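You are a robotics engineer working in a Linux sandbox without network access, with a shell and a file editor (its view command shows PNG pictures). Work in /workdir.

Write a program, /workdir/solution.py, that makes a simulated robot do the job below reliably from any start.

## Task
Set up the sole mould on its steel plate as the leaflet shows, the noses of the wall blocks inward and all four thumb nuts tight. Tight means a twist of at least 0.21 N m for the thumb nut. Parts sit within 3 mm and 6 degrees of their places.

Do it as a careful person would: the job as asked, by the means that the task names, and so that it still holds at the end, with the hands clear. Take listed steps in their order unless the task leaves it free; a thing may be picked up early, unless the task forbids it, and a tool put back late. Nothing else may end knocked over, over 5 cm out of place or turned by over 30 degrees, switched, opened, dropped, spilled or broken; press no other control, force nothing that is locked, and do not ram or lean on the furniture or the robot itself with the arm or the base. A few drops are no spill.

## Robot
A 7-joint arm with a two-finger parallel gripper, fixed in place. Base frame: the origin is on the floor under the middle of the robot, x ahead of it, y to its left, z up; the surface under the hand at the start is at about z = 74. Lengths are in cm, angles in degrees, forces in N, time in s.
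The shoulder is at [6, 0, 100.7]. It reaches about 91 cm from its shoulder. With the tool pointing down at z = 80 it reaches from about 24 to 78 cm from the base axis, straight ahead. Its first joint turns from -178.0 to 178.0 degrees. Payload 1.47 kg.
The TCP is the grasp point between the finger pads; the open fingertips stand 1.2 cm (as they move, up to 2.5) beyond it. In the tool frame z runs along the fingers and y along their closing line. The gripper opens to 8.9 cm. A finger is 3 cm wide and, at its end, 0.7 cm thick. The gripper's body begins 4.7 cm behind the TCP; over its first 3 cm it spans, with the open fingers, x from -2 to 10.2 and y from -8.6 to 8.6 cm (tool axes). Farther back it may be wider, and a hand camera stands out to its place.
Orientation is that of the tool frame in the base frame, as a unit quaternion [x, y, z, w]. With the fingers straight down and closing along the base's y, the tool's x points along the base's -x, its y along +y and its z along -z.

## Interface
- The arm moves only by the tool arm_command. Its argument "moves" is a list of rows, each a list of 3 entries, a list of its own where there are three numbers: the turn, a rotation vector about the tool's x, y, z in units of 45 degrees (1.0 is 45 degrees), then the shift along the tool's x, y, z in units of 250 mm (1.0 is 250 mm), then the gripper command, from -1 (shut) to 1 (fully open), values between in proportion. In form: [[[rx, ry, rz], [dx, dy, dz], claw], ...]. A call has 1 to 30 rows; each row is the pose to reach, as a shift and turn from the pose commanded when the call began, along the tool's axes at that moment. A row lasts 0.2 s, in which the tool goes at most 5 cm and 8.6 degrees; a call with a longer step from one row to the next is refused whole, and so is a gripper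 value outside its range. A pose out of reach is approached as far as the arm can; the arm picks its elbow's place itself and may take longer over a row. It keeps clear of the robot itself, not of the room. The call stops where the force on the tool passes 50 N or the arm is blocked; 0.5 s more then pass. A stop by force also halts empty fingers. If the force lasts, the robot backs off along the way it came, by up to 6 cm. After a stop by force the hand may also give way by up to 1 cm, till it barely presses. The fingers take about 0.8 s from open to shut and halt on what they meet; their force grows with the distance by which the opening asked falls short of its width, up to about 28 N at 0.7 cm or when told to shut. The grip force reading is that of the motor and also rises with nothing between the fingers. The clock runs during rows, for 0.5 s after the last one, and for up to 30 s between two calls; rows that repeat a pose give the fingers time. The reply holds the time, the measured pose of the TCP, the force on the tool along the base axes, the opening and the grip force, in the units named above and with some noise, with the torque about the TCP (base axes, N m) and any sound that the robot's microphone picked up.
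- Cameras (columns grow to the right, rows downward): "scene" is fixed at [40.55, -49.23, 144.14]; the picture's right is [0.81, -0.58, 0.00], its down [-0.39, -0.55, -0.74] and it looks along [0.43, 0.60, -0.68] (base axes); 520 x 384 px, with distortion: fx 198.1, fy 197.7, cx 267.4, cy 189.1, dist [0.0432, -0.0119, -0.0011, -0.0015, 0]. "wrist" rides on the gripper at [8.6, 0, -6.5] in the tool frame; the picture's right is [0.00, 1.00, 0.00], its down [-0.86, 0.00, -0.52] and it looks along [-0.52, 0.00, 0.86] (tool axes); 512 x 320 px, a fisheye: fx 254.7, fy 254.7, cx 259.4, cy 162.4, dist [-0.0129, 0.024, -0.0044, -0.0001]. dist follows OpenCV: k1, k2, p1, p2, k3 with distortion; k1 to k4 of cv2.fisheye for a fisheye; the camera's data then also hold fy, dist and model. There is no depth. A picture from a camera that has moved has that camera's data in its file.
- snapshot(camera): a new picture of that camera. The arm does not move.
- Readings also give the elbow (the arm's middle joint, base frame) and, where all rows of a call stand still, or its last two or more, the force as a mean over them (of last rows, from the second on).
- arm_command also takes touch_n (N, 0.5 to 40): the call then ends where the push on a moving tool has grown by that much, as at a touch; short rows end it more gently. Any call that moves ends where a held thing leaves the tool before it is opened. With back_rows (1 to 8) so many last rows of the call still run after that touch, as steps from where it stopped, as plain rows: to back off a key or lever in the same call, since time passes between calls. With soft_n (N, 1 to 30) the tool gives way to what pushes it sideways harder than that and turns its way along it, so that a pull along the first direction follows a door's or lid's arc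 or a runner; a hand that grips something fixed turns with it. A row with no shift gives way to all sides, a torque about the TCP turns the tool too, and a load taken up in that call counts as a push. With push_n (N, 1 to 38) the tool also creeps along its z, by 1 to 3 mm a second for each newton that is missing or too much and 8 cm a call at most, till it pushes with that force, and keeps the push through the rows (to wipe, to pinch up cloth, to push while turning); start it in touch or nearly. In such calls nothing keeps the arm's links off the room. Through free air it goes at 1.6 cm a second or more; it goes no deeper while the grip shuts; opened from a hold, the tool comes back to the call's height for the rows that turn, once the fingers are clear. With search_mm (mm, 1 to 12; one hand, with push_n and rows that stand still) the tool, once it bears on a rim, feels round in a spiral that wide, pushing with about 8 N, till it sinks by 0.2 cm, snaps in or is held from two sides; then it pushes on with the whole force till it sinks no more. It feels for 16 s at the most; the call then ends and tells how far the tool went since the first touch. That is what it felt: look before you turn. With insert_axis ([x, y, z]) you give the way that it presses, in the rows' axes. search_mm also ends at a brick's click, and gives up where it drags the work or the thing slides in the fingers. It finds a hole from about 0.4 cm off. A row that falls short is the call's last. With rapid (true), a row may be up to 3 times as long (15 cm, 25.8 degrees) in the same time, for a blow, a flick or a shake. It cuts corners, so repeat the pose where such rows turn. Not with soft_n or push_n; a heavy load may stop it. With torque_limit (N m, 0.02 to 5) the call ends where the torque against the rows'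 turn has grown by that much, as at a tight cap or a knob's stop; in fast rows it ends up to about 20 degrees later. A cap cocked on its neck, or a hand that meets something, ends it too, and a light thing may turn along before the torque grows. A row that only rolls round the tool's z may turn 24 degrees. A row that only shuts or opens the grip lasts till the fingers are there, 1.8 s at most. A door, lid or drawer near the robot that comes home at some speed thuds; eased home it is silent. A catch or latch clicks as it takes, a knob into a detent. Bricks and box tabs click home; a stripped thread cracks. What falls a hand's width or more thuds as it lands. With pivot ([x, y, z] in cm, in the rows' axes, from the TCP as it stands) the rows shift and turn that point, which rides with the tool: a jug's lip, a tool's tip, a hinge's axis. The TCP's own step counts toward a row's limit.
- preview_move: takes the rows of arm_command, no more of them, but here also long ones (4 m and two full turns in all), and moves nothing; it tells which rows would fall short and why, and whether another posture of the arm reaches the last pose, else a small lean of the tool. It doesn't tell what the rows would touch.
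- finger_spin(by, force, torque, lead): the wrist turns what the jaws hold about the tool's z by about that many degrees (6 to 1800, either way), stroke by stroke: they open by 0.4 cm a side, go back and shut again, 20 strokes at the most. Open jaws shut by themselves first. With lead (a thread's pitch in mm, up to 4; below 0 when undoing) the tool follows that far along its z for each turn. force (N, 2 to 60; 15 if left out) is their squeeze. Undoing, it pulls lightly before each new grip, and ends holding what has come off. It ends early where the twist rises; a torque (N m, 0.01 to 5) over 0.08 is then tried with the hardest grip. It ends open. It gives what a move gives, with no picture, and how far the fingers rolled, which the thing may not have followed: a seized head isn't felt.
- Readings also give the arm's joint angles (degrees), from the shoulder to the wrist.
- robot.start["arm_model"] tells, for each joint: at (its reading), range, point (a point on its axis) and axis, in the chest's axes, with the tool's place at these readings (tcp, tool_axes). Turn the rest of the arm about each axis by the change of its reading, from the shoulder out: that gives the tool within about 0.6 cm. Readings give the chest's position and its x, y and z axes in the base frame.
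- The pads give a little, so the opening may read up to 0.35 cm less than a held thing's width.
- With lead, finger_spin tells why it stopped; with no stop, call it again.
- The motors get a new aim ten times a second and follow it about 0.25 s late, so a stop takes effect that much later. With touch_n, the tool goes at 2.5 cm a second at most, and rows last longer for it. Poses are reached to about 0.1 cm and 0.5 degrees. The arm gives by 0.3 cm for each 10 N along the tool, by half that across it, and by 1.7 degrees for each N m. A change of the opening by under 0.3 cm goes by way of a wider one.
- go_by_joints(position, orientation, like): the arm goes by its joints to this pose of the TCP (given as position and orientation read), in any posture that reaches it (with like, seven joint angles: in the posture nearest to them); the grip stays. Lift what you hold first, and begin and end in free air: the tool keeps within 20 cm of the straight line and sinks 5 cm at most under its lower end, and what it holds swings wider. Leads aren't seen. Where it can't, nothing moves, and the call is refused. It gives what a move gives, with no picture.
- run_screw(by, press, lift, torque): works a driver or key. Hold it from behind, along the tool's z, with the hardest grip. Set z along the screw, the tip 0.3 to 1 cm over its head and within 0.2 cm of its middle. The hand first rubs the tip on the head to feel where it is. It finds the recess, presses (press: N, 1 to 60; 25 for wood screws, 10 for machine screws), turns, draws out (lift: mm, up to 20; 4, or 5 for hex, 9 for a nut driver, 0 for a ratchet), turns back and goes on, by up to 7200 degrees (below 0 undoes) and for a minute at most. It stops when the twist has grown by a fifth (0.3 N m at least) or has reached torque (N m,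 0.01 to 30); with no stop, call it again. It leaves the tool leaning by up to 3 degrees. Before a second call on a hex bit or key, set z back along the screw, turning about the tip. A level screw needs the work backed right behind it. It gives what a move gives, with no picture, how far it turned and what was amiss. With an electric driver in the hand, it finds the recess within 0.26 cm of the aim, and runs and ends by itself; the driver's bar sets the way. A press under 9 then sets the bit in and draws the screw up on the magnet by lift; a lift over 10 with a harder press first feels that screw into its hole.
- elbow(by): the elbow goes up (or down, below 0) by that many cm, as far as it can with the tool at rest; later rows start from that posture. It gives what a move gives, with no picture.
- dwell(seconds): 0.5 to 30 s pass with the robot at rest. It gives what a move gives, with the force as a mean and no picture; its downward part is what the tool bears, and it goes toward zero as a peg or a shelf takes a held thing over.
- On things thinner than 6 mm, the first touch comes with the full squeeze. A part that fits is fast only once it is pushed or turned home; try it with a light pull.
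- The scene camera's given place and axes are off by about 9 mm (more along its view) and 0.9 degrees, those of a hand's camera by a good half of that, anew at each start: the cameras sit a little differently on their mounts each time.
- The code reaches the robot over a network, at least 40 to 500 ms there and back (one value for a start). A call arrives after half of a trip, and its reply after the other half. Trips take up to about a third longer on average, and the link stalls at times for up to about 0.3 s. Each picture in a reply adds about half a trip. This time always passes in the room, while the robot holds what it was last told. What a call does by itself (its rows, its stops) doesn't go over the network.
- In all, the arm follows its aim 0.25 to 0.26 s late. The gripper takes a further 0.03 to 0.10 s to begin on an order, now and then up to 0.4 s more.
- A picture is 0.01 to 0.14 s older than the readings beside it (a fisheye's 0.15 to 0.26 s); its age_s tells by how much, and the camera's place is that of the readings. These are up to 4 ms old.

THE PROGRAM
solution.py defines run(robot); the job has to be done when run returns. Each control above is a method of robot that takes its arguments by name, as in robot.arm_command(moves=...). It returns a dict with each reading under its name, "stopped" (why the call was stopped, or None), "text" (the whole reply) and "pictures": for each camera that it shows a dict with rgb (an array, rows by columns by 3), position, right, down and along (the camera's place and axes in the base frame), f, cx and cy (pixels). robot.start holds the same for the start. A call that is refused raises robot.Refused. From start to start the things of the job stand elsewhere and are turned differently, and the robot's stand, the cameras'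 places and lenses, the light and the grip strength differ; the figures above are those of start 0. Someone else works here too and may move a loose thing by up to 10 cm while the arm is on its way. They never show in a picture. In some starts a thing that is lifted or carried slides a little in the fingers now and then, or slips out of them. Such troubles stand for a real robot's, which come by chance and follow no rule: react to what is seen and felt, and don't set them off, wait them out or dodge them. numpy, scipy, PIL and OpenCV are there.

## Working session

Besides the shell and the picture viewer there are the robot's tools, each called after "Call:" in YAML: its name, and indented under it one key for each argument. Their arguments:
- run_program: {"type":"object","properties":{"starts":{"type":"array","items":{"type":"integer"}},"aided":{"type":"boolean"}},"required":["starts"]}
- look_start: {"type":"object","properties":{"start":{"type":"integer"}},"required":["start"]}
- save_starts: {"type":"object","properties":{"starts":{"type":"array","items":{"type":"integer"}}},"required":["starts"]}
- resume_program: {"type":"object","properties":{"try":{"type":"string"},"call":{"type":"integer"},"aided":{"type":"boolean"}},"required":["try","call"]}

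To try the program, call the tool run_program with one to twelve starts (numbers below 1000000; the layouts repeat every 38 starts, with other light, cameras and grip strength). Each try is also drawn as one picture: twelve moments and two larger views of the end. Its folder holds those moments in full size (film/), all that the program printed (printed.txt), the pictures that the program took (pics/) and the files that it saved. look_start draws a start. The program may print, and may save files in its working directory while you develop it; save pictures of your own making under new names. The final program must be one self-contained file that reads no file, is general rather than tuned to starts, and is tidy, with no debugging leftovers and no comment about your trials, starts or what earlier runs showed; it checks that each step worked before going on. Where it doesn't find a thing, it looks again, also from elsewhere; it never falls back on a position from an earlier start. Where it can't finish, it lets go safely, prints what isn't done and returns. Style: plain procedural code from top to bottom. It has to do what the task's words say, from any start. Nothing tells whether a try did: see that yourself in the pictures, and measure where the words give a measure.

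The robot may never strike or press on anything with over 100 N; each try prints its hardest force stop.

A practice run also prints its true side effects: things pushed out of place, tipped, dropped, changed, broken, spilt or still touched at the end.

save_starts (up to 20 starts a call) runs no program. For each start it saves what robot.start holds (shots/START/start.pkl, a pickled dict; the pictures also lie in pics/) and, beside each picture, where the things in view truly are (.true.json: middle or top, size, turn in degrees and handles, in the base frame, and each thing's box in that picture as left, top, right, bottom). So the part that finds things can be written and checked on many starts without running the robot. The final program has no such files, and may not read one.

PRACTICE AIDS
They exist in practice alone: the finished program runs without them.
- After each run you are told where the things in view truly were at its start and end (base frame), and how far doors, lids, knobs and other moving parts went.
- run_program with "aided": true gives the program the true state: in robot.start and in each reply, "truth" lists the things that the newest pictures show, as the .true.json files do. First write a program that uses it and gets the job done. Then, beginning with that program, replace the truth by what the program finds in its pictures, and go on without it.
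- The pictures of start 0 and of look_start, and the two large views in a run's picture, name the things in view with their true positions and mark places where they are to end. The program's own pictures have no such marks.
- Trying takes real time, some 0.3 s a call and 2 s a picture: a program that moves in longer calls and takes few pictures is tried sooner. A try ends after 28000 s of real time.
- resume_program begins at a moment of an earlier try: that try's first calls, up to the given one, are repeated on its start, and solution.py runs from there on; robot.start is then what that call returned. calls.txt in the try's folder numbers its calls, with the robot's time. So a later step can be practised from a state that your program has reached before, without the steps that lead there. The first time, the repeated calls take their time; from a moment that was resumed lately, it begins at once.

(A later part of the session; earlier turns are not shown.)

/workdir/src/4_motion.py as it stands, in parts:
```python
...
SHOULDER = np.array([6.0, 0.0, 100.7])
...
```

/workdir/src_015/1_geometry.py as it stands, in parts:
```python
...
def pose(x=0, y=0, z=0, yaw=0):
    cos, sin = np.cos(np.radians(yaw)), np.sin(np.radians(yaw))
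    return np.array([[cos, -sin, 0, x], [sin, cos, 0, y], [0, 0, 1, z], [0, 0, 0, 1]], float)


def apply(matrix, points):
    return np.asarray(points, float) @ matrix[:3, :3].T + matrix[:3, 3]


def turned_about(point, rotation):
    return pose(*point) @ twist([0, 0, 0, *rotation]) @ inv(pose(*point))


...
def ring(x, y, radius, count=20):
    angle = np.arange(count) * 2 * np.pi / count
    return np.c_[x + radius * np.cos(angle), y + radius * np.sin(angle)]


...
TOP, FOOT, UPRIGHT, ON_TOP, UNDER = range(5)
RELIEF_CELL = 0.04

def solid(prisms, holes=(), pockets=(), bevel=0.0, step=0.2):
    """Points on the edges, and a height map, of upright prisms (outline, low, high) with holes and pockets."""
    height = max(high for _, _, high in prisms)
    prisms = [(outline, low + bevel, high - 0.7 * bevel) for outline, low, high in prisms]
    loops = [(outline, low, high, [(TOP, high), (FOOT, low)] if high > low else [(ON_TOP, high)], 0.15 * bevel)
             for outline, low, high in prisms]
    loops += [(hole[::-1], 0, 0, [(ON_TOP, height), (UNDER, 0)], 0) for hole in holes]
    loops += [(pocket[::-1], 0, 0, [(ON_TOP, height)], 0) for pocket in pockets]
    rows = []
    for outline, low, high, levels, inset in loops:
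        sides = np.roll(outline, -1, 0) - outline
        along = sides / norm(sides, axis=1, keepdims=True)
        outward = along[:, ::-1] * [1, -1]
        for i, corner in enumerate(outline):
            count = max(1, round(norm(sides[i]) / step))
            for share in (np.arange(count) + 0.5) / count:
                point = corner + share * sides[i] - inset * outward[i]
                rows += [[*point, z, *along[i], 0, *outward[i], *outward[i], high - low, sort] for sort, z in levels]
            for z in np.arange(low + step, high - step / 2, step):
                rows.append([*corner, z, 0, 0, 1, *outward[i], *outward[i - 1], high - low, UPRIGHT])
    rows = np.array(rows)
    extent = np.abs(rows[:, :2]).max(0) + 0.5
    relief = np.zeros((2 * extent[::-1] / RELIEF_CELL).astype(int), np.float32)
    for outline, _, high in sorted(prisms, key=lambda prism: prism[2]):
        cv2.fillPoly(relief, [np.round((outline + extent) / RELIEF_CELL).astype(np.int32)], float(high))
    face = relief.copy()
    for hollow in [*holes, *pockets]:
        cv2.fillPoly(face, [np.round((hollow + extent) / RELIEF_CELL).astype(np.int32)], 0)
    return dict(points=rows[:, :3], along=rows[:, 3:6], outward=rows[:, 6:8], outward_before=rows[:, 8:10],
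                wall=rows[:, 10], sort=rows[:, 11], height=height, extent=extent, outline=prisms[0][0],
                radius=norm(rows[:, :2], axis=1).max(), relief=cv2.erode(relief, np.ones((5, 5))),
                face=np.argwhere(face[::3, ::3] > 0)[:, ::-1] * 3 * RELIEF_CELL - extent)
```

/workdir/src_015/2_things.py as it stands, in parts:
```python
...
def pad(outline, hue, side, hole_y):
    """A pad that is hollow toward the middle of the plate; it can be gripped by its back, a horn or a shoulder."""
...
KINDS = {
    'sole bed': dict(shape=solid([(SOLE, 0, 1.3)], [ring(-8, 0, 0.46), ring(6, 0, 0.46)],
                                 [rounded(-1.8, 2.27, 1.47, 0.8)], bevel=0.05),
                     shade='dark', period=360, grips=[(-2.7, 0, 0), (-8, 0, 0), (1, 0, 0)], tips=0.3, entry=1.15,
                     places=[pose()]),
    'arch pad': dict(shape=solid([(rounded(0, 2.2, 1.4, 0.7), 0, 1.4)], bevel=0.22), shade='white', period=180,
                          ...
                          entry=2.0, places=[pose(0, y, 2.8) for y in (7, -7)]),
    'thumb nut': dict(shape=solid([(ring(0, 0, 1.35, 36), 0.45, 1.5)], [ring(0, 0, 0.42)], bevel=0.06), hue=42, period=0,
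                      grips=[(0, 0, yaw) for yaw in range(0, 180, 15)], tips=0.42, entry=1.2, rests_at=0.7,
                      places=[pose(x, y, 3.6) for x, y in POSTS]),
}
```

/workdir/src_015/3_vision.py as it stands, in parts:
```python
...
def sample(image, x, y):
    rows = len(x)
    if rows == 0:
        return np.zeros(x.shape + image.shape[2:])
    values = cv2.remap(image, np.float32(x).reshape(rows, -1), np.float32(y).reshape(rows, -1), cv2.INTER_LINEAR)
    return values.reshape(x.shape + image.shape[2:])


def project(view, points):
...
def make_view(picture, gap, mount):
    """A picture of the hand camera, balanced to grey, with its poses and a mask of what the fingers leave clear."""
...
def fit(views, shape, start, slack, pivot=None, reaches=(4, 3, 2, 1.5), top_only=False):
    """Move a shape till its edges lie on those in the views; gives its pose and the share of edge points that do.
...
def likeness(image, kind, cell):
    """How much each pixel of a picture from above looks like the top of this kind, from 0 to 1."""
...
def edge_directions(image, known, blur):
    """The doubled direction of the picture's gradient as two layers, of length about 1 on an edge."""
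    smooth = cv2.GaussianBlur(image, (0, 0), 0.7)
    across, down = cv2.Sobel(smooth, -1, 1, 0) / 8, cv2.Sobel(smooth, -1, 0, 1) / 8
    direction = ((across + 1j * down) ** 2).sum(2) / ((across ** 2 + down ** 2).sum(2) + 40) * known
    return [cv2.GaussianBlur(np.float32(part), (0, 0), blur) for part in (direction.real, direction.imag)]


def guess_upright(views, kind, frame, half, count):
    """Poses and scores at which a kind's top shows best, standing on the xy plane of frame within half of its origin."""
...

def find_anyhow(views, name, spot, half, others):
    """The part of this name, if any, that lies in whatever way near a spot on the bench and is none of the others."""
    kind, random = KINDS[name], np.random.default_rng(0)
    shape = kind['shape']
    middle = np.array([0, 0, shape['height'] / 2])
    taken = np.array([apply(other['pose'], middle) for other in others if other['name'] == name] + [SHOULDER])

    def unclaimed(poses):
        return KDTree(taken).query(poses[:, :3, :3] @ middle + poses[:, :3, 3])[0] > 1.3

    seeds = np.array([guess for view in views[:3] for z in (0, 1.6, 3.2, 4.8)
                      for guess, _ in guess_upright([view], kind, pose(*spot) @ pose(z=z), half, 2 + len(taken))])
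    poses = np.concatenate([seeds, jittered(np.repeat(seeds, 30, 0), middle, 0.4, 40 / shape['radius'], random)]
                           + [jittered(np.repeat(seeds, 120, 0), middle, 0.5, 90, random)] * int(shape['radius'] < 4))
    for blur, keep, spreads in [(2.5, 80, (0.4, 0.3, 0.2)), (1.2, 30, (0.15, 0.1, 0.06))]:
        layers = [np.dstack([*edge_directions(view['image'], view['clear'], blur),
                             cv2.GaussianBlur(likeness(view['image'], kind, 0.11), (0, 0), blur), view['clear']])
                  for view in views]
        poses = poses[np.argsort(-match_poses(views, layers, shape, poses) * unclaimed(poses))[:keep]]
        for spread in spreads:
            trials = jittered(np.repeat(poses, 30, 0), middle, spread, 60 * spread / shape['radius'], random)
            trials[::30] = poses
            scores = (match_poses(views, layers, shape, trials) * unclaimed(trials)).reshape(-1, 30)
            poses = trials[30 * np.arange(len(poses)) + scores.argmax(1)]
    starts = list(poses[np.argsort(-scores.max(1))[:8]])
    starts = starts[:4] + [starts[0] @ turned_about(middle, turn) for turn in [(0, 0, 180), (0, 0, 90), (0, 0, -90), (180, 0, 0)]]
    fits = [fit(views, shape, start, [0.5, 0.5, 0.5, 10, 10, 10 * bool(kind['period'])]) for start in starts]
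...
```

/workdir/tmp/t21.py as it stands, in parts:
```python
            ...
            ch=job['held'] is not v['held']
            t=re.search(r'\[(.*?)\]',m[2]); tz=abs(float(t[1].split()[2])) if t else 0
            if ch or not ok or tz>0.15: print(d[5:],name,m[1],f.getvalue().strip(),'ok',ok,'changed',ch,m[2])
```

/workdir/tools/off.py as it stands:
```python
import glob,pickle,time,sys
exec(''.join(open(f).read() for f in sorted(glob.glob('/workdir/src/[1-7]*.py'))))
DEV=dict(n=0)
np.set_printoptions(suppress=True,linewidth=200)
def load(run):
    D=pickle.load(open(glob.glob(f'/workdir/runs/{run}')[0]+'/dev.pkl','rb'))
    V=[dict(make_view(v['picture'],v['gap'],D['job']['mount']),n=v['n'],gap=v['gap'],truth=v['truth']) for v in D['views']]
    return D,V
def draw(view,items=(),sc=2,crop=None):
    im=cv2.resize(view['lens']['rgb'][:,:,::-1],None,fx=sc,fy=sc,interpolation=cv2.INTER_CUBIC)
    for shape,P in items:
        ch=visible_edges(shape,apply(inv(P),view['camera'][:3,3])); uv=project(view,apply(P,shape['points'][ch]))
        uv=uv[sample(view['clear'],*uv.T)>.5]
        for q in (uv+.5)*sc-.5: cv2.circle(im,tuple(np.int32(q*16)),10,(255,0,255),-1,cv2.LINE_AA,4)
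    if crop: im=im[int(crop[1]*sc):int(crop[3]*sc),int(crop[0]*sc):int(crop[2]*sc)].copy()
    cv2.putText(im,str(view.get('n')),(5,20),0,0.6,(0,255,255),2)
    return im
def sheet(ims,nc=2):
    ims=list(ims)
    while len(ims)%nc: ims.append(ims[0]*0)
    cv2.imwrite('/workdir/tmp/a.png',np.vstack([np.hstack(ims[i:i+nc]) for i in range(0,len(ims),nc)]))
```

View /workdir/tmp/a.png

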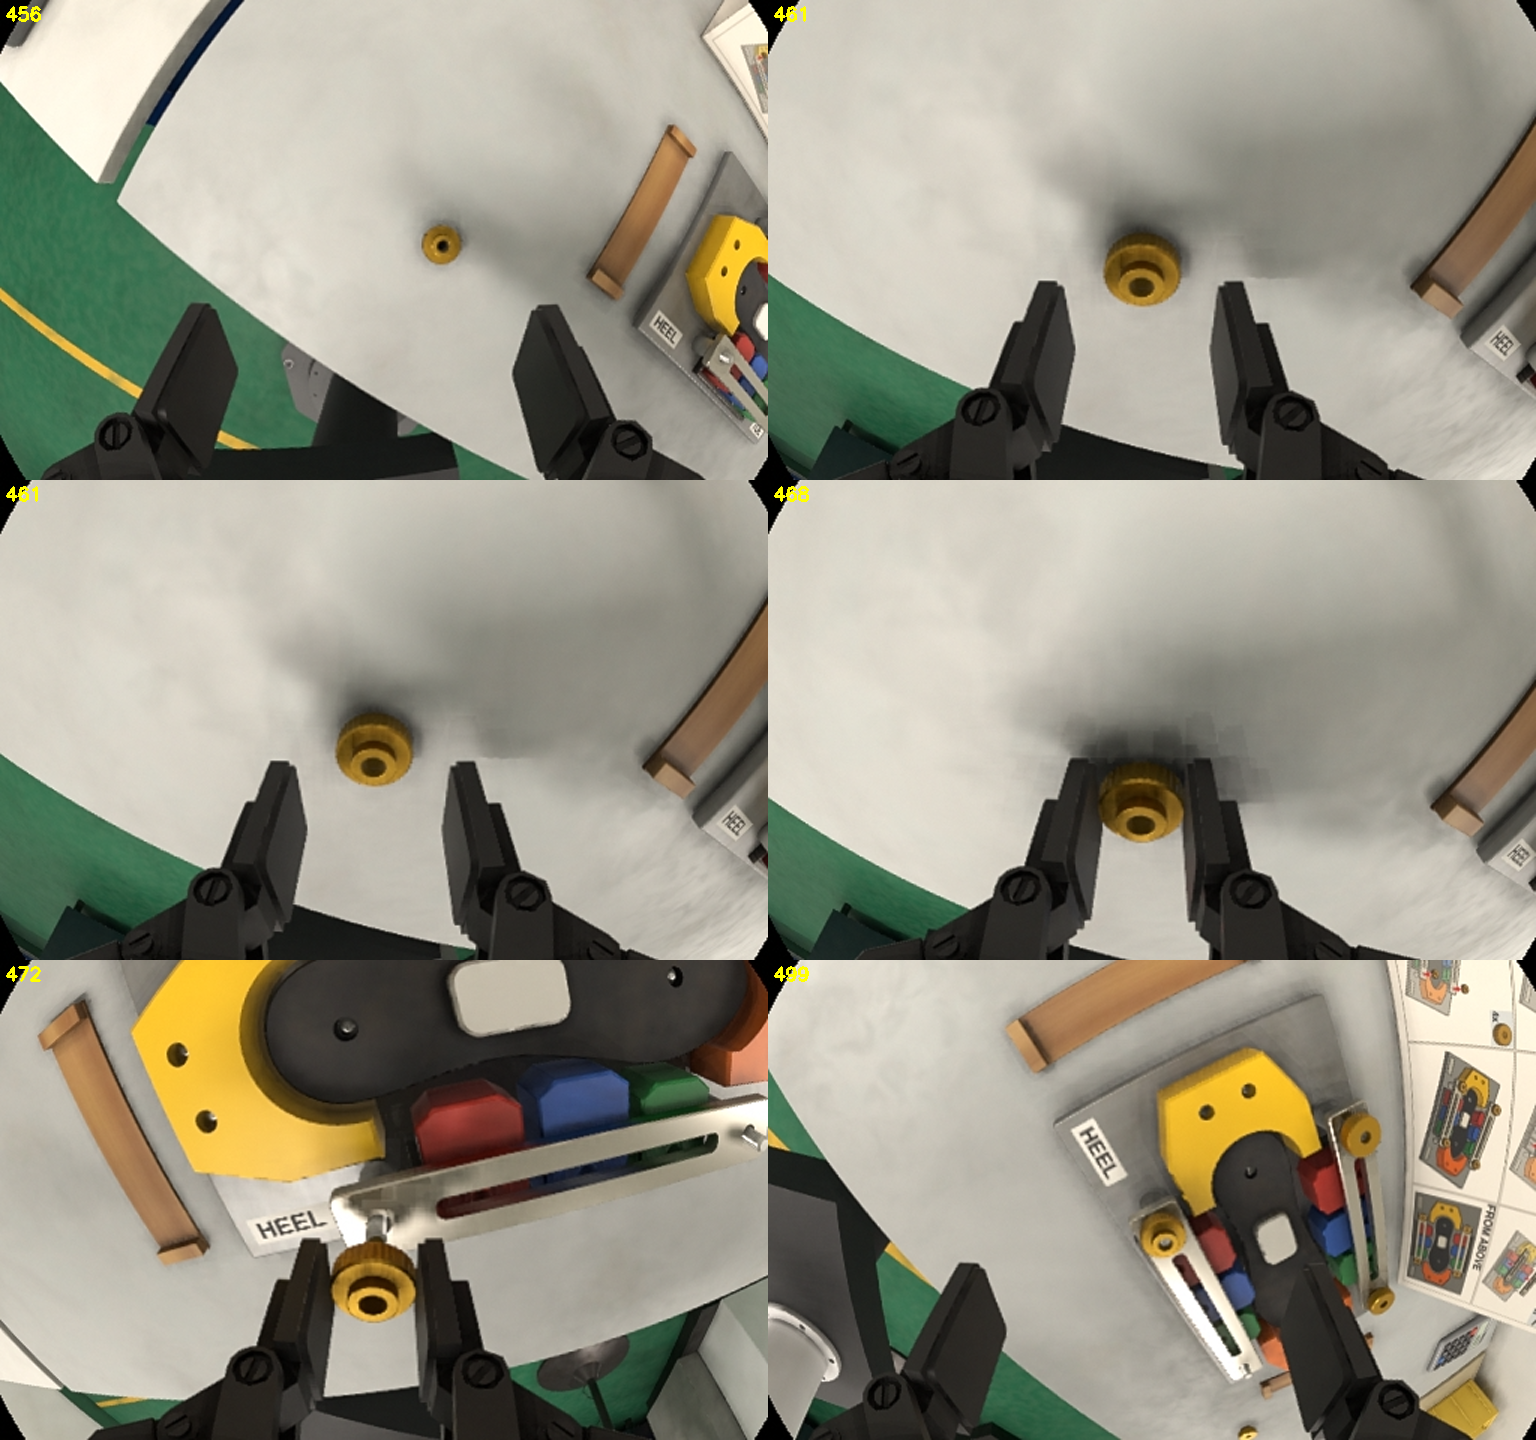

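```bash
cd /workdir && cat > tmp/t22.py <<'E'
exec(open('/workdir/tools/off.py').read())
D=pickle.load(open('runs/016_start12/dev.pkl','rb'))
V={v['n']:dict(make_view(v['picture'],v['gap'],D['job']['mount']),n=v['n'],truth=v['truth']) for v in D['views'] if 455<v['n']<473}
print(list(V)); 
for n,v in V.items(): print(n,[t for t in v['truth'] if t['name']=='thumb nut' and t.get('tilt',0)>90])
vs=[V[n] for n in V if n<468]
res=[]
for t in (0.6,0.7,0.8,0.9,1.05):
  for rc in (0.65,0.7,0.75,0.8,0.85):
    sh=solid([(ring(0,0,1.35,36),0,t),(ring(0,0,rc,24),t,1.5)],[ring(0,0,0.42)],bevel=0.06)
    P,s=fit(vs,sh,pose(16.8,42.0,74.0),[0.5,0.5,0.1,0,0,0],reaches=(8,6,4,3,2,1.5))
    res.append((s,t,rc,P,sh)); print(t,rc,P[:3,3].round(2),round(s,2))
s,t,rc,P,sh=max(res,key=lambda r:r[0])
ims=[]
for v in V.values():
    u=project(v,apply(P,[0,0,.7])) if v['n']<470 else np.array([250,215]); ims.append(draw(v,[(sh,P)],sc=5,crop=(int(u[0])-45,int(u[1])-45,int(u[0])+45,int(u[1])+45)))
sheet(ims,3)
E
python3 tmp/t22.py
```

```text
[456, 459, 461, 468, 472]
456 [{'name': 'thumb nut', 'centre': [17.2, 41.8, 74.7], 'size': [2.8, 2.8, 1.5], 'yaw': -25.0, 'tilt': 180, 'foot_top_z': [74.0, 75.5]}]
459 [{'name': 'thumb nut', 'centre': [17.2, 41.8, 74.7], 'size': [2.8, 2.8, 1.5], 'yaw': -25.0, 'tilt': 180, 'foot_top_z': [74.0, 75.5]}]
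461 [{'name': 'thumb nut', 'centre': [17.2, 41.8, 74.7], 'size': [2.8, 2.8, 1.5], 'yaw': -25.0, 'tilt': 180, 'foot_top_z': [74.0, 75.5]}]
468 [{'name': 'thumb nut', 'centre': [17.2, 41.7, 74.8], 'size': [2.8, 2.8, 1.5], 'yaw': -25.0, 'tilt': 180, 'foot_top_z': [74.0, 75.5]}]
472 [{'name': 'thumb nut', 'centre': [40.8, 28.1, 82.2], 'size': [2.8, 2.8, 1.5], 'yaw': -70.0, 'tilt': 180, 'foot_top_z': [81.4, 82.9]}]
0.6 0.65 [17.17 41.81 74.01] 0.57
0.6 0.7 [17.16 41.79 73.99] 0.65
0.6 0.75 [16.82 41.96 74.01] 0.39
0.6 0.8 [16.77 41.99 73.99] 0.41
0.6 0.85 [16.78 41.94 74.01] 0.38
0.7 0.65 [17.16 41.8  74.01] 0.64
0.7 0.7 [17.16 41.8  74.  ] 0.67
0.7 0.75 [17.14 41.78 73.96] 0.7
0.7 0.8 [16.79 42.01 73.96] 0.38
0.7 0.85 [16.82 42.01 73.99] 0.38
0.8 0.65 [17.13 41.79 73.99] 0.65
0.8 0.7 [17.16 41.79 74.  ] 0.68
0.8 0.75 [17.15 41.79 73.98] 0.73
0.8 0.8 [17.14 41.78 73.99] 0.7
0.8 0.85 [16.81 42.01 73.97] 0.37
0.9 0.65 [17.14 41.79 73.99] 0.7
0.9 0.7 [17.15 41.79 73.99] 0.7
0.9 0.75 [17.15 41.79 73.96] 0.75
0.9 0.8 [17.15 41.79 74.  ] 0.76
0.9 0.85 [17.14 41.78 74.03] 0.7
1.05 0.65 [17.16 41.79 73.97] 0.74
1.05 0.7 [17.17 41.79 73.97] 0.77
1.05 0.75 [17.16 41.78 73.95] 0.76
1.05 0.8 [17.17 41.79 73.96] 0.8
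1.05 0.85 [17.17 41.79 73.97] 0.75
```

View /workdir/tmp/a.png

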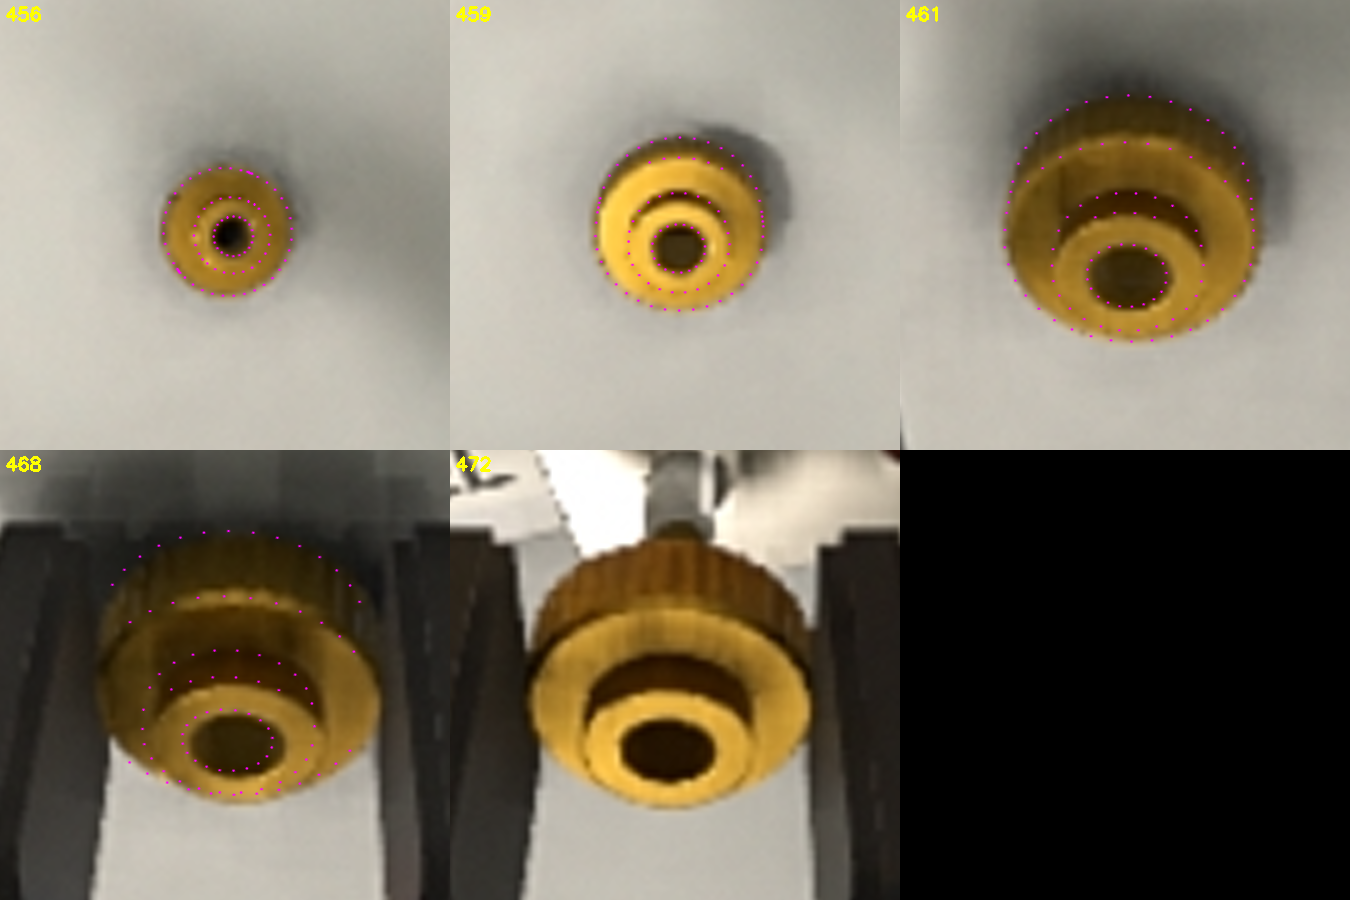

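```bash
cd /workdir && cat > tmp/t23.py <<'E'
exec(open('/workdir/tools/off.py').read())
import os
ims=[]
for d in sorted(glob.glob('runs/0*')):
    if not os.path.exists(d+'/dev.pkl'): continue
    try: D=pickle.load(open(d+'/dev.pkl','rb'))
    except Exception: continue
    seen={}
    for v in D.get('views',[]):
        for t in v.get('truth') or []:
            if t.get('tilt',0)>40 and t['name'] in KINDS: seen.setdefault((t['name'],round(t['tilt'],-1)),[]).append((v['n'],t['centre']))
    for k,l in seen.items(): print(d,k,[n for n,_ in l][:14],l[0][1],l[-1][1])
E
python3 tmp/t23.py
```

```text
runs/016_start12 ('thumb nut', 180) [456, 459, 461, 468, 472, 495, 497, 499, 502, 505, 508, 510, 513, 516] [17.2, 41.8, 74.7] [41.0, 28.3, 79.8]
```

```bash
cd /workdir && grep -l "tilt 87" runs/01*/log.txt; grep -A22 "tilt 87 ((" runs/015_start12/log.txt | cut -c1-150; ls runs/015_start12 runs/015_start12/pics | head -20; ls runs/015_start12/pics | wc -l
```

```text
runs/015_start5/log.txt
runs/015_start12:
log.txt
pics
printed.txt
solution.py

runs/015_start12/pics:
000_scene.json
000_scene.png
000_wrist.json
000_wrist.png
004_wrist.json
004_wrist.png
007_wrist.json
007_wrist.png
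009_wrist.json
009_wrist.png
013_wrist.json
013_wrist.png
015_wrist.json
242
```

```bash
cd /workdir && grep -A22 "tilt 87 ((" runs/015_start5/log.txt | cut -c1-150; ls runs/015_start5/pics | grep png | tr '\n' ' ' | grep -o "2[5-9][0-9]_" | tr '\n' ' '
```

```text
blue wall block [71.5  3.1 76. ] r 65.6 tilt 87 ((0, 0, 90), 180, 78, 0, 0) 25.0 fetch 258
   measure [-0.03 -0.   -0.05] 0.82 261 TRUE [-0.1  0.   0. ] yaw 24 tilt 90
   measure [ 0.02 -0.    0.03] 0.75 263 TRUE [-0.1  0.   0. ] yaw 24 tilt 90
   at grasp [-0.04 -0.08  0.08 -0.16 -0.03 -0.09] None
   held [-0.06  0.07  0.    0.65  0.03 -0.02] 0.55 268 5.42 5.4 TRUE [ 0.  -0.1  0. ] yaw -2 tilt 90
   hold [-0.04  0.02] 0.36 [ 0.17  0.06 -6.94] 0.89 px 0.1 272 5.42 TRUE [ 0.  -0.1  0. ] yaw 0 tilt 141
   set down [-0.04 -0.07  0.05 -0.03  0.07 -0.01] [ 64.  12.  77. -67.  45. -19.] 274
blue wall block [69.  12.9 74. ] r 64.3 tilt 0 ((0, 0, 90), 180, 0, 0, 0) -1.5 direct 276
   measure [-0.02 -0.13 -0.24] 0.88 280 TRUE [-0.1 -0.  -0. ] yaw -0 tilt 180
   measure [ 0.01 -0.04 -0.17] 0.9 282 TRUE [-0.1 -0.  -0. ] yaw -0 tilt 180
   at grasp [ 0.   -0.1   0.01  0.1   0.23 -0.07] None
   held [-0.06  0.01  0.03  0.09  0.07  1.3 ] 0.71 287 5.39 5.38 TRUE [ 0.  -0.   0.1] yaw 1 tilt 180
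   hold [0.01 0.1 ] 0.69 [ 0.08 -0.08  0.1 ] 0.87 px 0.5 291 5.39 TRUE [ 0.1 -0.1  0.1] yaw 2 tilt 180
   hover [-0.01 -0.03  1.94 -0.14  0.24 -0.28]
   down [ 0.    0.01  0.01 -0.13 -0.02  0.23] [-2.3, -0.6, 3.4] 294
   placed [ 0.02 -0.08 -0.06 -1.54  0.78  1.21] 0.88 [0.02 0.02 0.62] 0.89 297 TRUE [-0. -0. -0.] yaw 1 tilt 180
   placed [ 0.03 -0.1  -0.08 -1.71  0.64  1.21] 0.78 [0.02 0.02 0.64] 0.8 297 TRUE [-0. -0. -0.] yaw 1 tilt 180
green wall block [65.   4.5 74. ] r 59.2 tilt 0 ((0, 0, 90), 0, 0, 0, 0) 0.1 direct 297
   measure [-0.01  0.    0.7 ] 0.97 302 TRUE [ 0.  0. -0.] yaw 0 tilt 0
   measure [-0.03  0.02  0.34] 0.93 304 TRUE [ 0. -0. -0.] yaw -0 tilt 0
   at grasp [ 0.05  0.15 -0.02  0.3   0.11 -0.31] None
   held [-0.08  0.1  -0.02  0.16 -0.2  -1.07] 0.83 309 4.62 4.58 TRUE [ 0.  -0.1  0. ] yaw -1 tilt 0
   hold [0.28 0.2 ] 0.53 [ 0.09  0.17 -0.55] 0.85 px 3.8 314 4.62 TRUE [ 0.1 -0.1  0.3] yaw -1 tilt 0
250_ 253_ 256_ 260_ 265_ 272_ 274_ 277_ 280_ 283_ 287_ 292_ 294_ 298_ 
```

```bash
cd /workdir && grep -n "^blue wall" runs/015_start5/log.txt | cut -c1-100; python3 - <<'E'
import cv2,numpy as np,glob,re
fs=sorted(glob.glob('runs/015_start5/pics/*_wrist.png')); ns=[int(f.split('/')[-1].split('_')[0]) for f in fs]
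print([n for n in ns if 195<n<300])
def im(n):
    i=int(np.argmin(np.abs(np.array(ns)-n))); a=cv2.imread(fs[i])[95:295,160:360]; a=cv2.resize(a,None,fx=2,fy=2,interpolation=cv2.INTER_CUBIC); a=np.uint8(255*(a/255.)**0.6); cv2.putText(a,str(ns[i]),(5,20),0,0.6,(0,255,255),2); return a
L=[im(n) for n in (212,214,219,223,260,265,272,274,280,283,287,292)]
cv2.imwrite('tmp/a.png',np.vstack([np.hstack(L[i:i+4]) for i in (0,4,8)]))
E
```

```text
87:blue wall block [12.9 53.1 74. ] r 53.5 tilt 0 ((0, 0, 90), 0, 0, 0, 0) 0.1 direct 210
97:blue wall block [67.3 -2.1 74. ] r 61.3 tilt 0 ((0, 0, 90), 180, 0, 0, 0) -1.6 direct 228
102:blue wall block [72.8 -8.3 74. ] r 67.3 tilt 0 ((0, 0, 90), 180, 0, 0, 0) -1.6 direct 239
114:blue wall block [71.5  3.1 76. ] r 65.6 tilt 87 ((0, 0, 90), 180, 78, 0, 0) 25.0 fetch 258
121:blue wall block [69.  12.9 74. ] r 64.3 tilt 0 ((0, 0, 90), 180, 0, 0, 0) -1.5 direct 276
[201, 205, 207, 212, 216, 222, 227, 229, 233, 237, 246, 250, 253, 256, 260, 265, 272, 274, 277, 280, 283, 287, 292, 294, 298]
```

View /workdir/tmp/a.png

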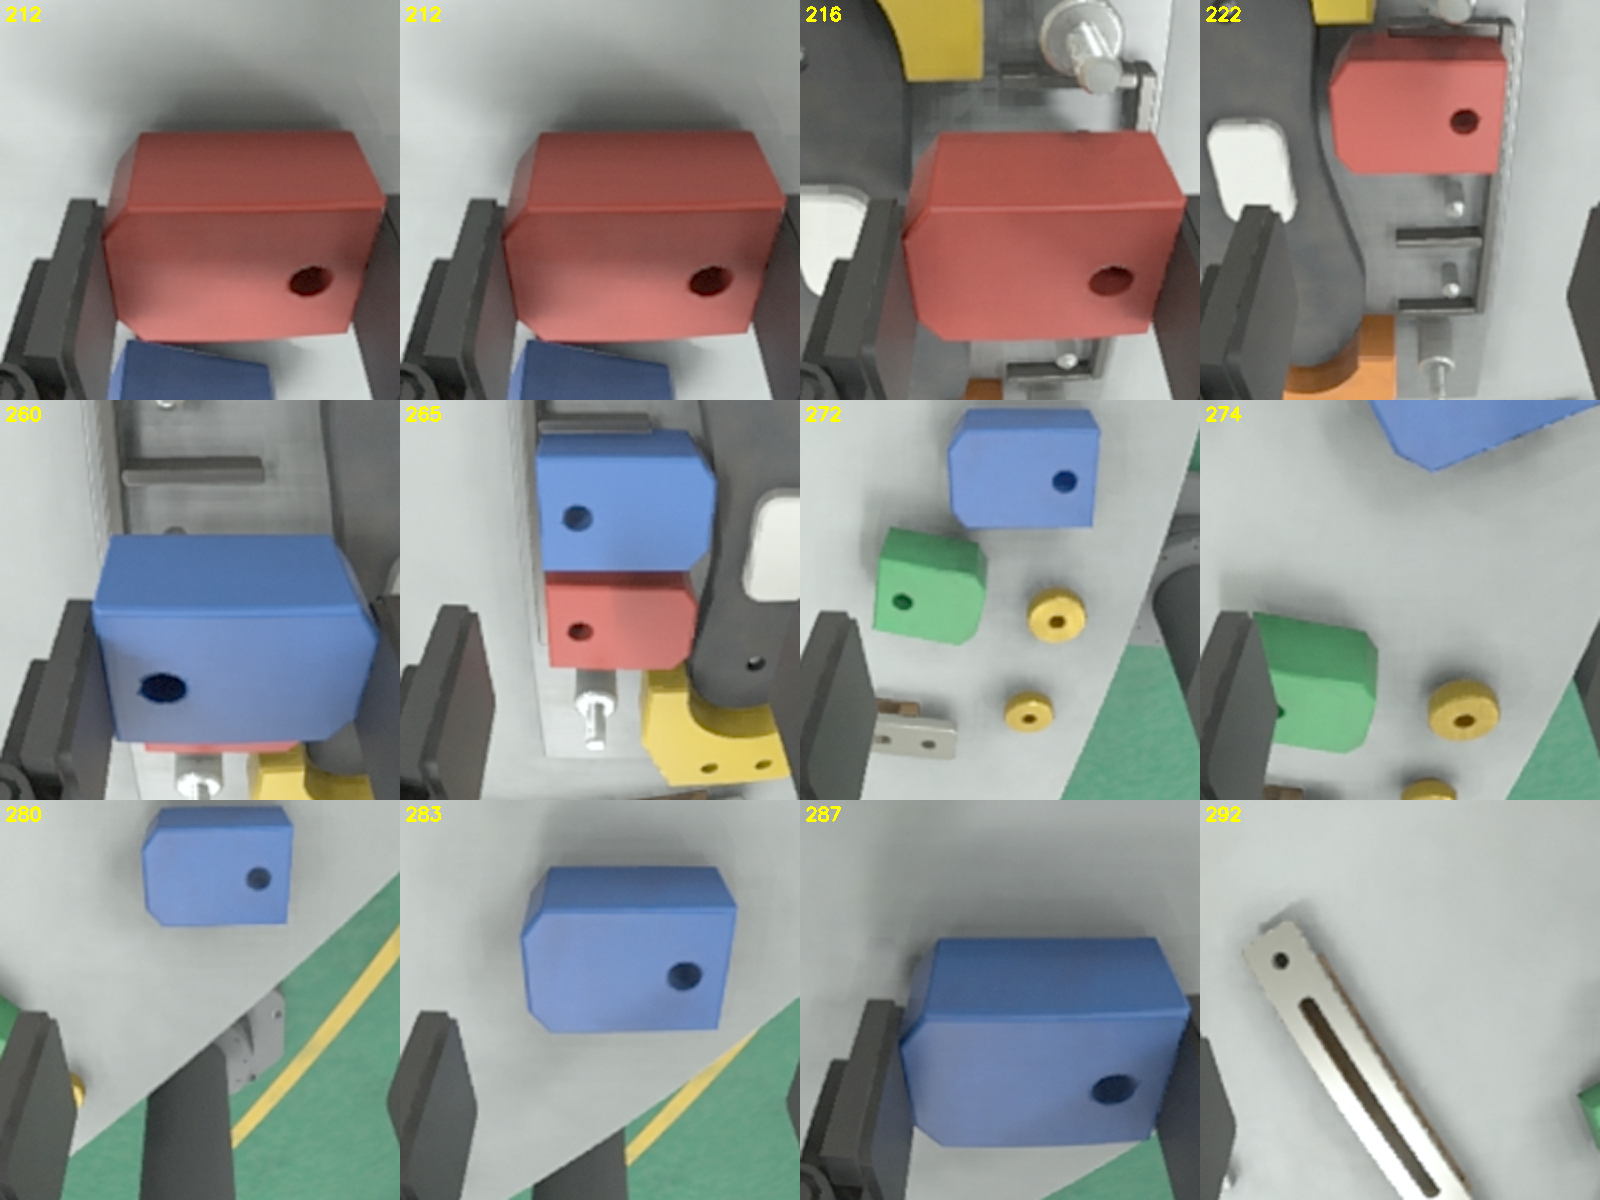

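```bash
cd /workdir && python3 - <<'E'
import cv2,numpy as np,glob,re
fs=sorted(glob.glob('runs/015_start5/pics/*_wrist.png')); ns=[int(f.split('/')[-1].split('_')[0]) for f in fs]
sel=[i for i,n in enumerate(ns) if n>298][3:15]
def im(i):
    a=cv2.imread(fs[i])[95:295,160:360]; a=cv2.resize(a,None,fx=2,fy=2,interpolation=cv2.INTER_CUBIC); a=np.uint8(255*(a/255.)**0.8); cv2.putText(a,str(ns[i]),(5,20),0,0.6,(0,255,255),2); return a
L=[im(i) for i in sel]
cv2.imwrite('tmp/a.png',np.vstack([np.hstack(L[i:i+4]) for i in (0,4,8)]))
E
```

```text
(no output)
```

View /workdir/tmp/a.png

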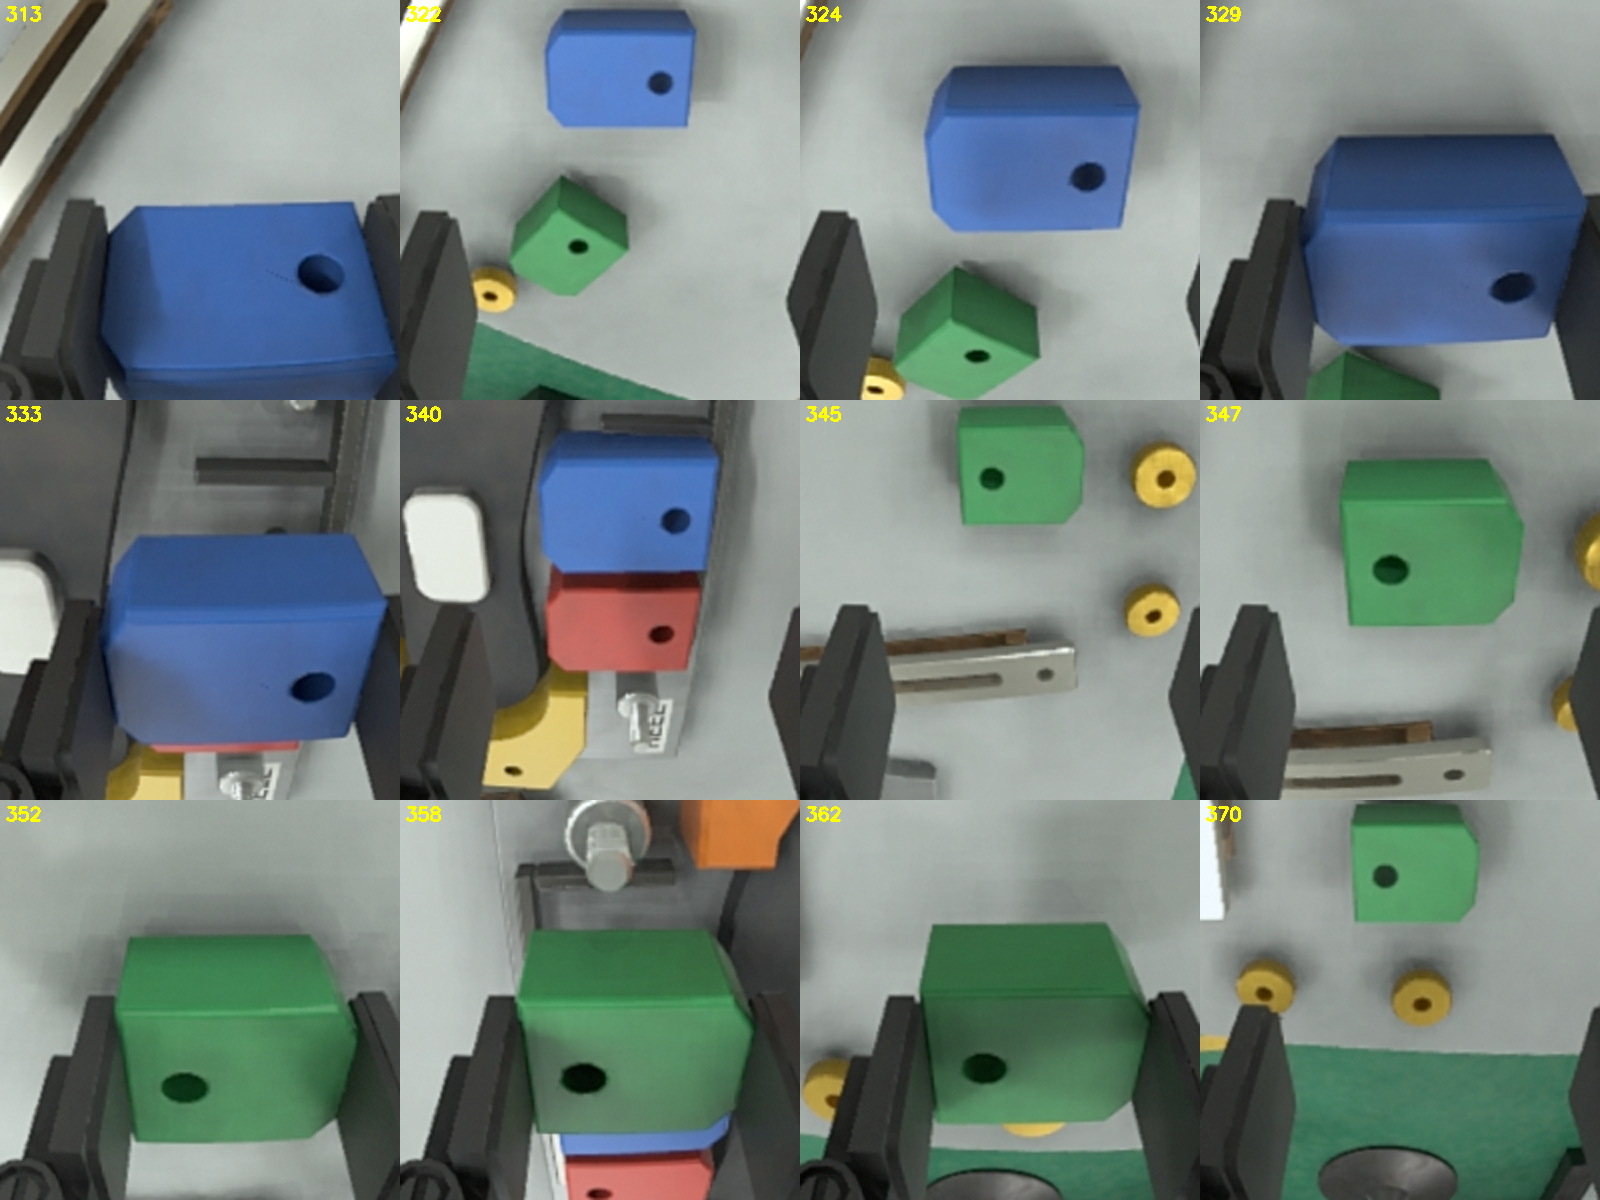

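```bash
cd /workdir && cat > tools/ed.py <<'E'
import re
def sub(path, old, new):
    path='/workdir/src/'+path
    s=open(path).read(); assert s.count(old)==1,(path,old,s.count(old)); open(path,'w').write(s.replace(old,new))
def subfun(path, name, new):
    path='/workdir/src/'+path
    s=open(path).read()
    m=re.search(r'^def %s\(.*?(?=^\n\n(?:def |@|# ---)|^\n\n\Z|\Z)'%name, s, re.S|re.M); assert m,name
    open(path,'w').write(s[:m.start()]+new.lstrip('\n')+s[m.end():])
E
python3 - <<'E'
exec(open('/workdir/tools/ed.py').read())
sub('1_geometry.py','''def solid(prisms, holes=(), pockets=(), bevel=0.0, step=0.2):
    """Points on the edges, and a height map, of upright prisms (outline, low, high) with holes and pockets."""''','''def solid(prisms, holes=(), pockets=(), feet=(), bevel=0.0, step=0.2):
    """Points on the edges, and a height map, of upright prisms (outline, low, high) with holes, pockets and feet."""''')
sub('1_geometry.py','''    rows = []
''','''    loops += [(foot, 0, 0, [(UNDER, 0)], 0) for foot in feet]
    rows = []
''')
sub('1_geometry.py','''    for outline, _, high in sorted(prisms, key=lambda prism: prism[2]):
''','''    for outline, _, high in sorted(prisms, key=lambda prism: prism[2]) + [(pocket, 0, 0) for pocket in pockets]:
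''')
sub('1_geometry.py','''    for hollow in [*holes, *pockets]:
        cv2.fillPoly(face, [np.round((hollow + extent)''','''    for hole in holes:
        cv2.fillPoly(face, [np.round((hole + extent)''')
sub('2_things.py','''[ring(0, 0, 0.42)], bevel=0.06), hue=42, period=0,
                      grips=[(0, 0, yaw) for yaw in range(0, 180, 15)], tips=0.42, entry=1.2, rests_at=0.7,
''','''[ring(0, 0, 0.42)], feet=[ring(0, 0, 0.8)], bevel=0.06),
                      hue=42, period=0, grips=[(0, 0, yaw) for yaw in range(0, 180, 15)], tips=0.42, entry=1.2, rests_at=0.7,
''')
sub('3_vision.py','''    taken = np.array([apply(other['pose'], middle) for other in others if other['name'] == name] + [SHOULDER])

    def unclaimed(poses):
        return KDTree(taken).query(poses[:, :3, :3] @ middle + poses[:, :3, 3])[0] > 1.3

    seeds = np.array([guess for view in views[:3] for z in (0, 1.6, 3.2, 4.8)
                      for guess, _ in guess_upright([view], kind, pose(*spot) @ pose(z=z), half, 2 + len(taken))])
''','''
    def unclaimed(poses):
        return outside_of(others, poses[:, :3, :3] @ middle + poses[:, :3, 3])

    seeds = np.array([guess for view in views[:3] for z in (0, 1.6, 3.2, 4.8)
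                      for guess, _ in guess_upright([view], kind, pose(*spot) @ pose(z=z), half, 2 + 2 * len(kind['places']))])
''')
sub('3_vision.py','''def find_anyhow(''','''def outside_of(parts, points):
    """Which of these points lie in none of the parts."""
    outside = np.ones(len(points), bool)
    for part in parts:
        shape, local = KINDS[part['name']]['shape'], apply(inv(part['pose']), points)
        top = sample(shape['relief'], *((local[:, :2] + shape['extent']) / RELIEF_CELL).T)
        outside &= (top == 0) | (local[:, 2] < -0.3) | (local[:, 2] > top + 0.3)
    return outside


def find_anyhow(''')
E
cat > tmp/t24.py <<'E'
exec(open('/workdir/tools/off.py').read())
D=pickle.load(open('runs/016_start12/dev.pkl','rb')); J=D['job']
V={v['n']:dict(make_view(v['picture'],v['gap'],J['mount']),n=v['n']) for v in D['views'] if 490<v['n']<565}
print(list(V))
others=[p for p in J['placed']]
for ns,spot in [((495,497,499),(41,28.3)),((505,508,510),(47.7,36.8))]:
    t=time.time(); r=find_anyhow([V[n] for n in ns],'thumb nut',np.r_[spot,74.],(16,16),others); print(time.time()-t,[x['pose'][2,2] for x in r])
E
python3 tmp/t24.py
cat > tmp/t25.py <<'E'
exec(open('/workdir/tools/off.py').read())
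import os,re
sh=KINDS['thumb nut']['shape']; out=[]
for d in sorted(glob.glob('runs/01[56]_*')):
    if not os.path.exists(d+'/dev.pkl'): continue
    D=pickle.load(open(d+'/dev.pkl','rb')); J=D['job']; name=None; k=0
    for line in open(d+'/log.txt'):
        for kk in KINDS:
            if line.startswith(kk+' ['): name=kk; k=0; P=pose(*map(float,re.search(r'\[(.*?)\]',line)[1].split())); flat='tilt 0' in line; P[2,3]=J['plate'][2,3]-1.4
        m=re.match(r'   measure \[.*?\] (\S+) (\d+) ?(.*)',line)
        if m and name=='thumb nut' and flat and float(m[1])>0.45:
            v=[v for v in D['views'] if v['n']==int(m[2])][0]
            view=make_view(v['picture'],v['gap'],J['mount']); sl=(0.6,0.3)[k]
            fs=[fit([view],sh,S,[sl,sl,0,0,0,0],pose(*P[:3,3]),(6,4,3,2,1.5)) for S in (P,P@turned_about((0,0,.75),(180,0,0)))]
            P=fs[0][0]; out.append((k,fs[0][1],fs[1][1],'180' in m[3] and 'TRUE [0' in m[3].replace('-','').replace('[ ','[')));  k+=1
            if out[-1][3] or fs[1][1]>fs[0][1]-0.1: print(d,m[2],np.round(out[-1],2))
o=np.array(out)
for k in (0,1): x=o[(o[:,0]==k)&(o[:,3]==0)]; print(k,len(x),np.percentile(x[:,1]-x[:,2],[0,10,50,100]).round(2),x[:,1].min())
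E
python3 tmp/t25.py
```

```text
[495, 497, 499, 502, 505, 508, 510, 513, 516, 518, 521, 524, 527, 530, 532, 534, 536, 539, 543, 545, 547, 549, 552, 555, 558, 560, 562]
   ANYHOW thumb nut [ 48.1  37.3  79.2 118.2  -4.6 -46.1] tilt 67 [(0.0, 0.43), (0.0, 0.45), (0.0, 0.47), (0.0, 0.42), (0.0, 0.43), (0.0, 0.42), (0.0, 0.43), (0.43, 0.2)] 7
9.4738450050354 []
   ANYHOW thumb nut [ 47.7  36.2  78.2 -50.3  77.8  19.2] tilt 88 [(0.0, 0.53), (0.0, 0.47), (0.0, 0.42), (0.0, 0.48), (0.0, 0.53), (0.0, 0.53), (0.0, 0.53), (0.0, 0.43)] 0
8.378724336624146 []
runs/016_start12 459 [0.   0.7  0.83 1.  ]
runs/016_start12 461 [1.   0.66 0.8  1.  ]
0 65 [0.2  0.24 0.36 0.49] 0.7777777777777778
1 65 [0.28 0.37 0.45 0.57] 0.7272727272727273
```

```bash
cd /workdir && python3 - <<'E'
exec(open('/workdir/tools/ed.py').read())
sub('3_vision.py','''def find_anyhow(''','''def evidence(view, kind, others, blur):
    """A view as layers: edge directions, likeness to a kind (halved on known parts of that colour), and what is clear."""
    like = likeness(view['image'], kind, 0.11)
    for other in others:
        shape, covered = KINDS[other['name']]['shape'], np.zeros_like(like)
        for z in np.linspace(0, shape['height'], 6):
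            outline = apply(other['pose'], np.pad(shape['outline'], ((0, 0), (0, 1)), constant_values=z))
            cv2.fillPoly(covered, [np.int32(project(view, outline))], 1)
        if (like * covered).sum() > 0.3 * covered.sum():
            like *= 1 - covered / 2
    return np.dstack([*edge_directions(view['image'], view['clear'], blur), cv2.GaussianBlur(like, (0, 0), blur), view['clear']])


def find_anyhow(''')
sub('3_vision.py','''        layers = [np.dstack([*edge_directions(view['image'], view['clear'], blur),
                             cv2.GaussianBlur(likeness(view['image'], kind, 0.11), (0, 0), blur), view['clear']])
                  for view in views]
''','''        layers = [evidence(view, kind, others, blur) for view in views]
''')
E
python3 tmp/t24.py
```

```text
[495, 497, 499, 502, 505, 508, 510, 513, 516, 518, 521, 524, 527, 530, 532, 534, 536, 539, 543, 545, 547, 549, 552, 555, 558, 560, 562]
   ANYHOW thumb nut [ 31.   37.   74.3 -43.  -92.4 113.2] tilt 81 [(0.54, 0.81), (0.5, 0.49), (0.49, 0.83), (0.48, 0.8), (0.47, 0.82), (0.5, 0.82), (0.5, 0.81), (0.44, 0.58)] 0
8.825300931930542 [np.float64(0.15541977865062317)]
   ANYHOW thumb nut [41.1 28.3 78.6  2.1  3.  -1. ] tilt 4 [(0.57, 0.73), (0.56, 0.73), (0.56, 0.78), (0.56, 0.77), (0.56, 0.71), (0.56, 0.72), (0.55, 0.74), (0.51, 0.67)] 2
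7.985339164733887 [np.float64(0.9978947886289126)]
```

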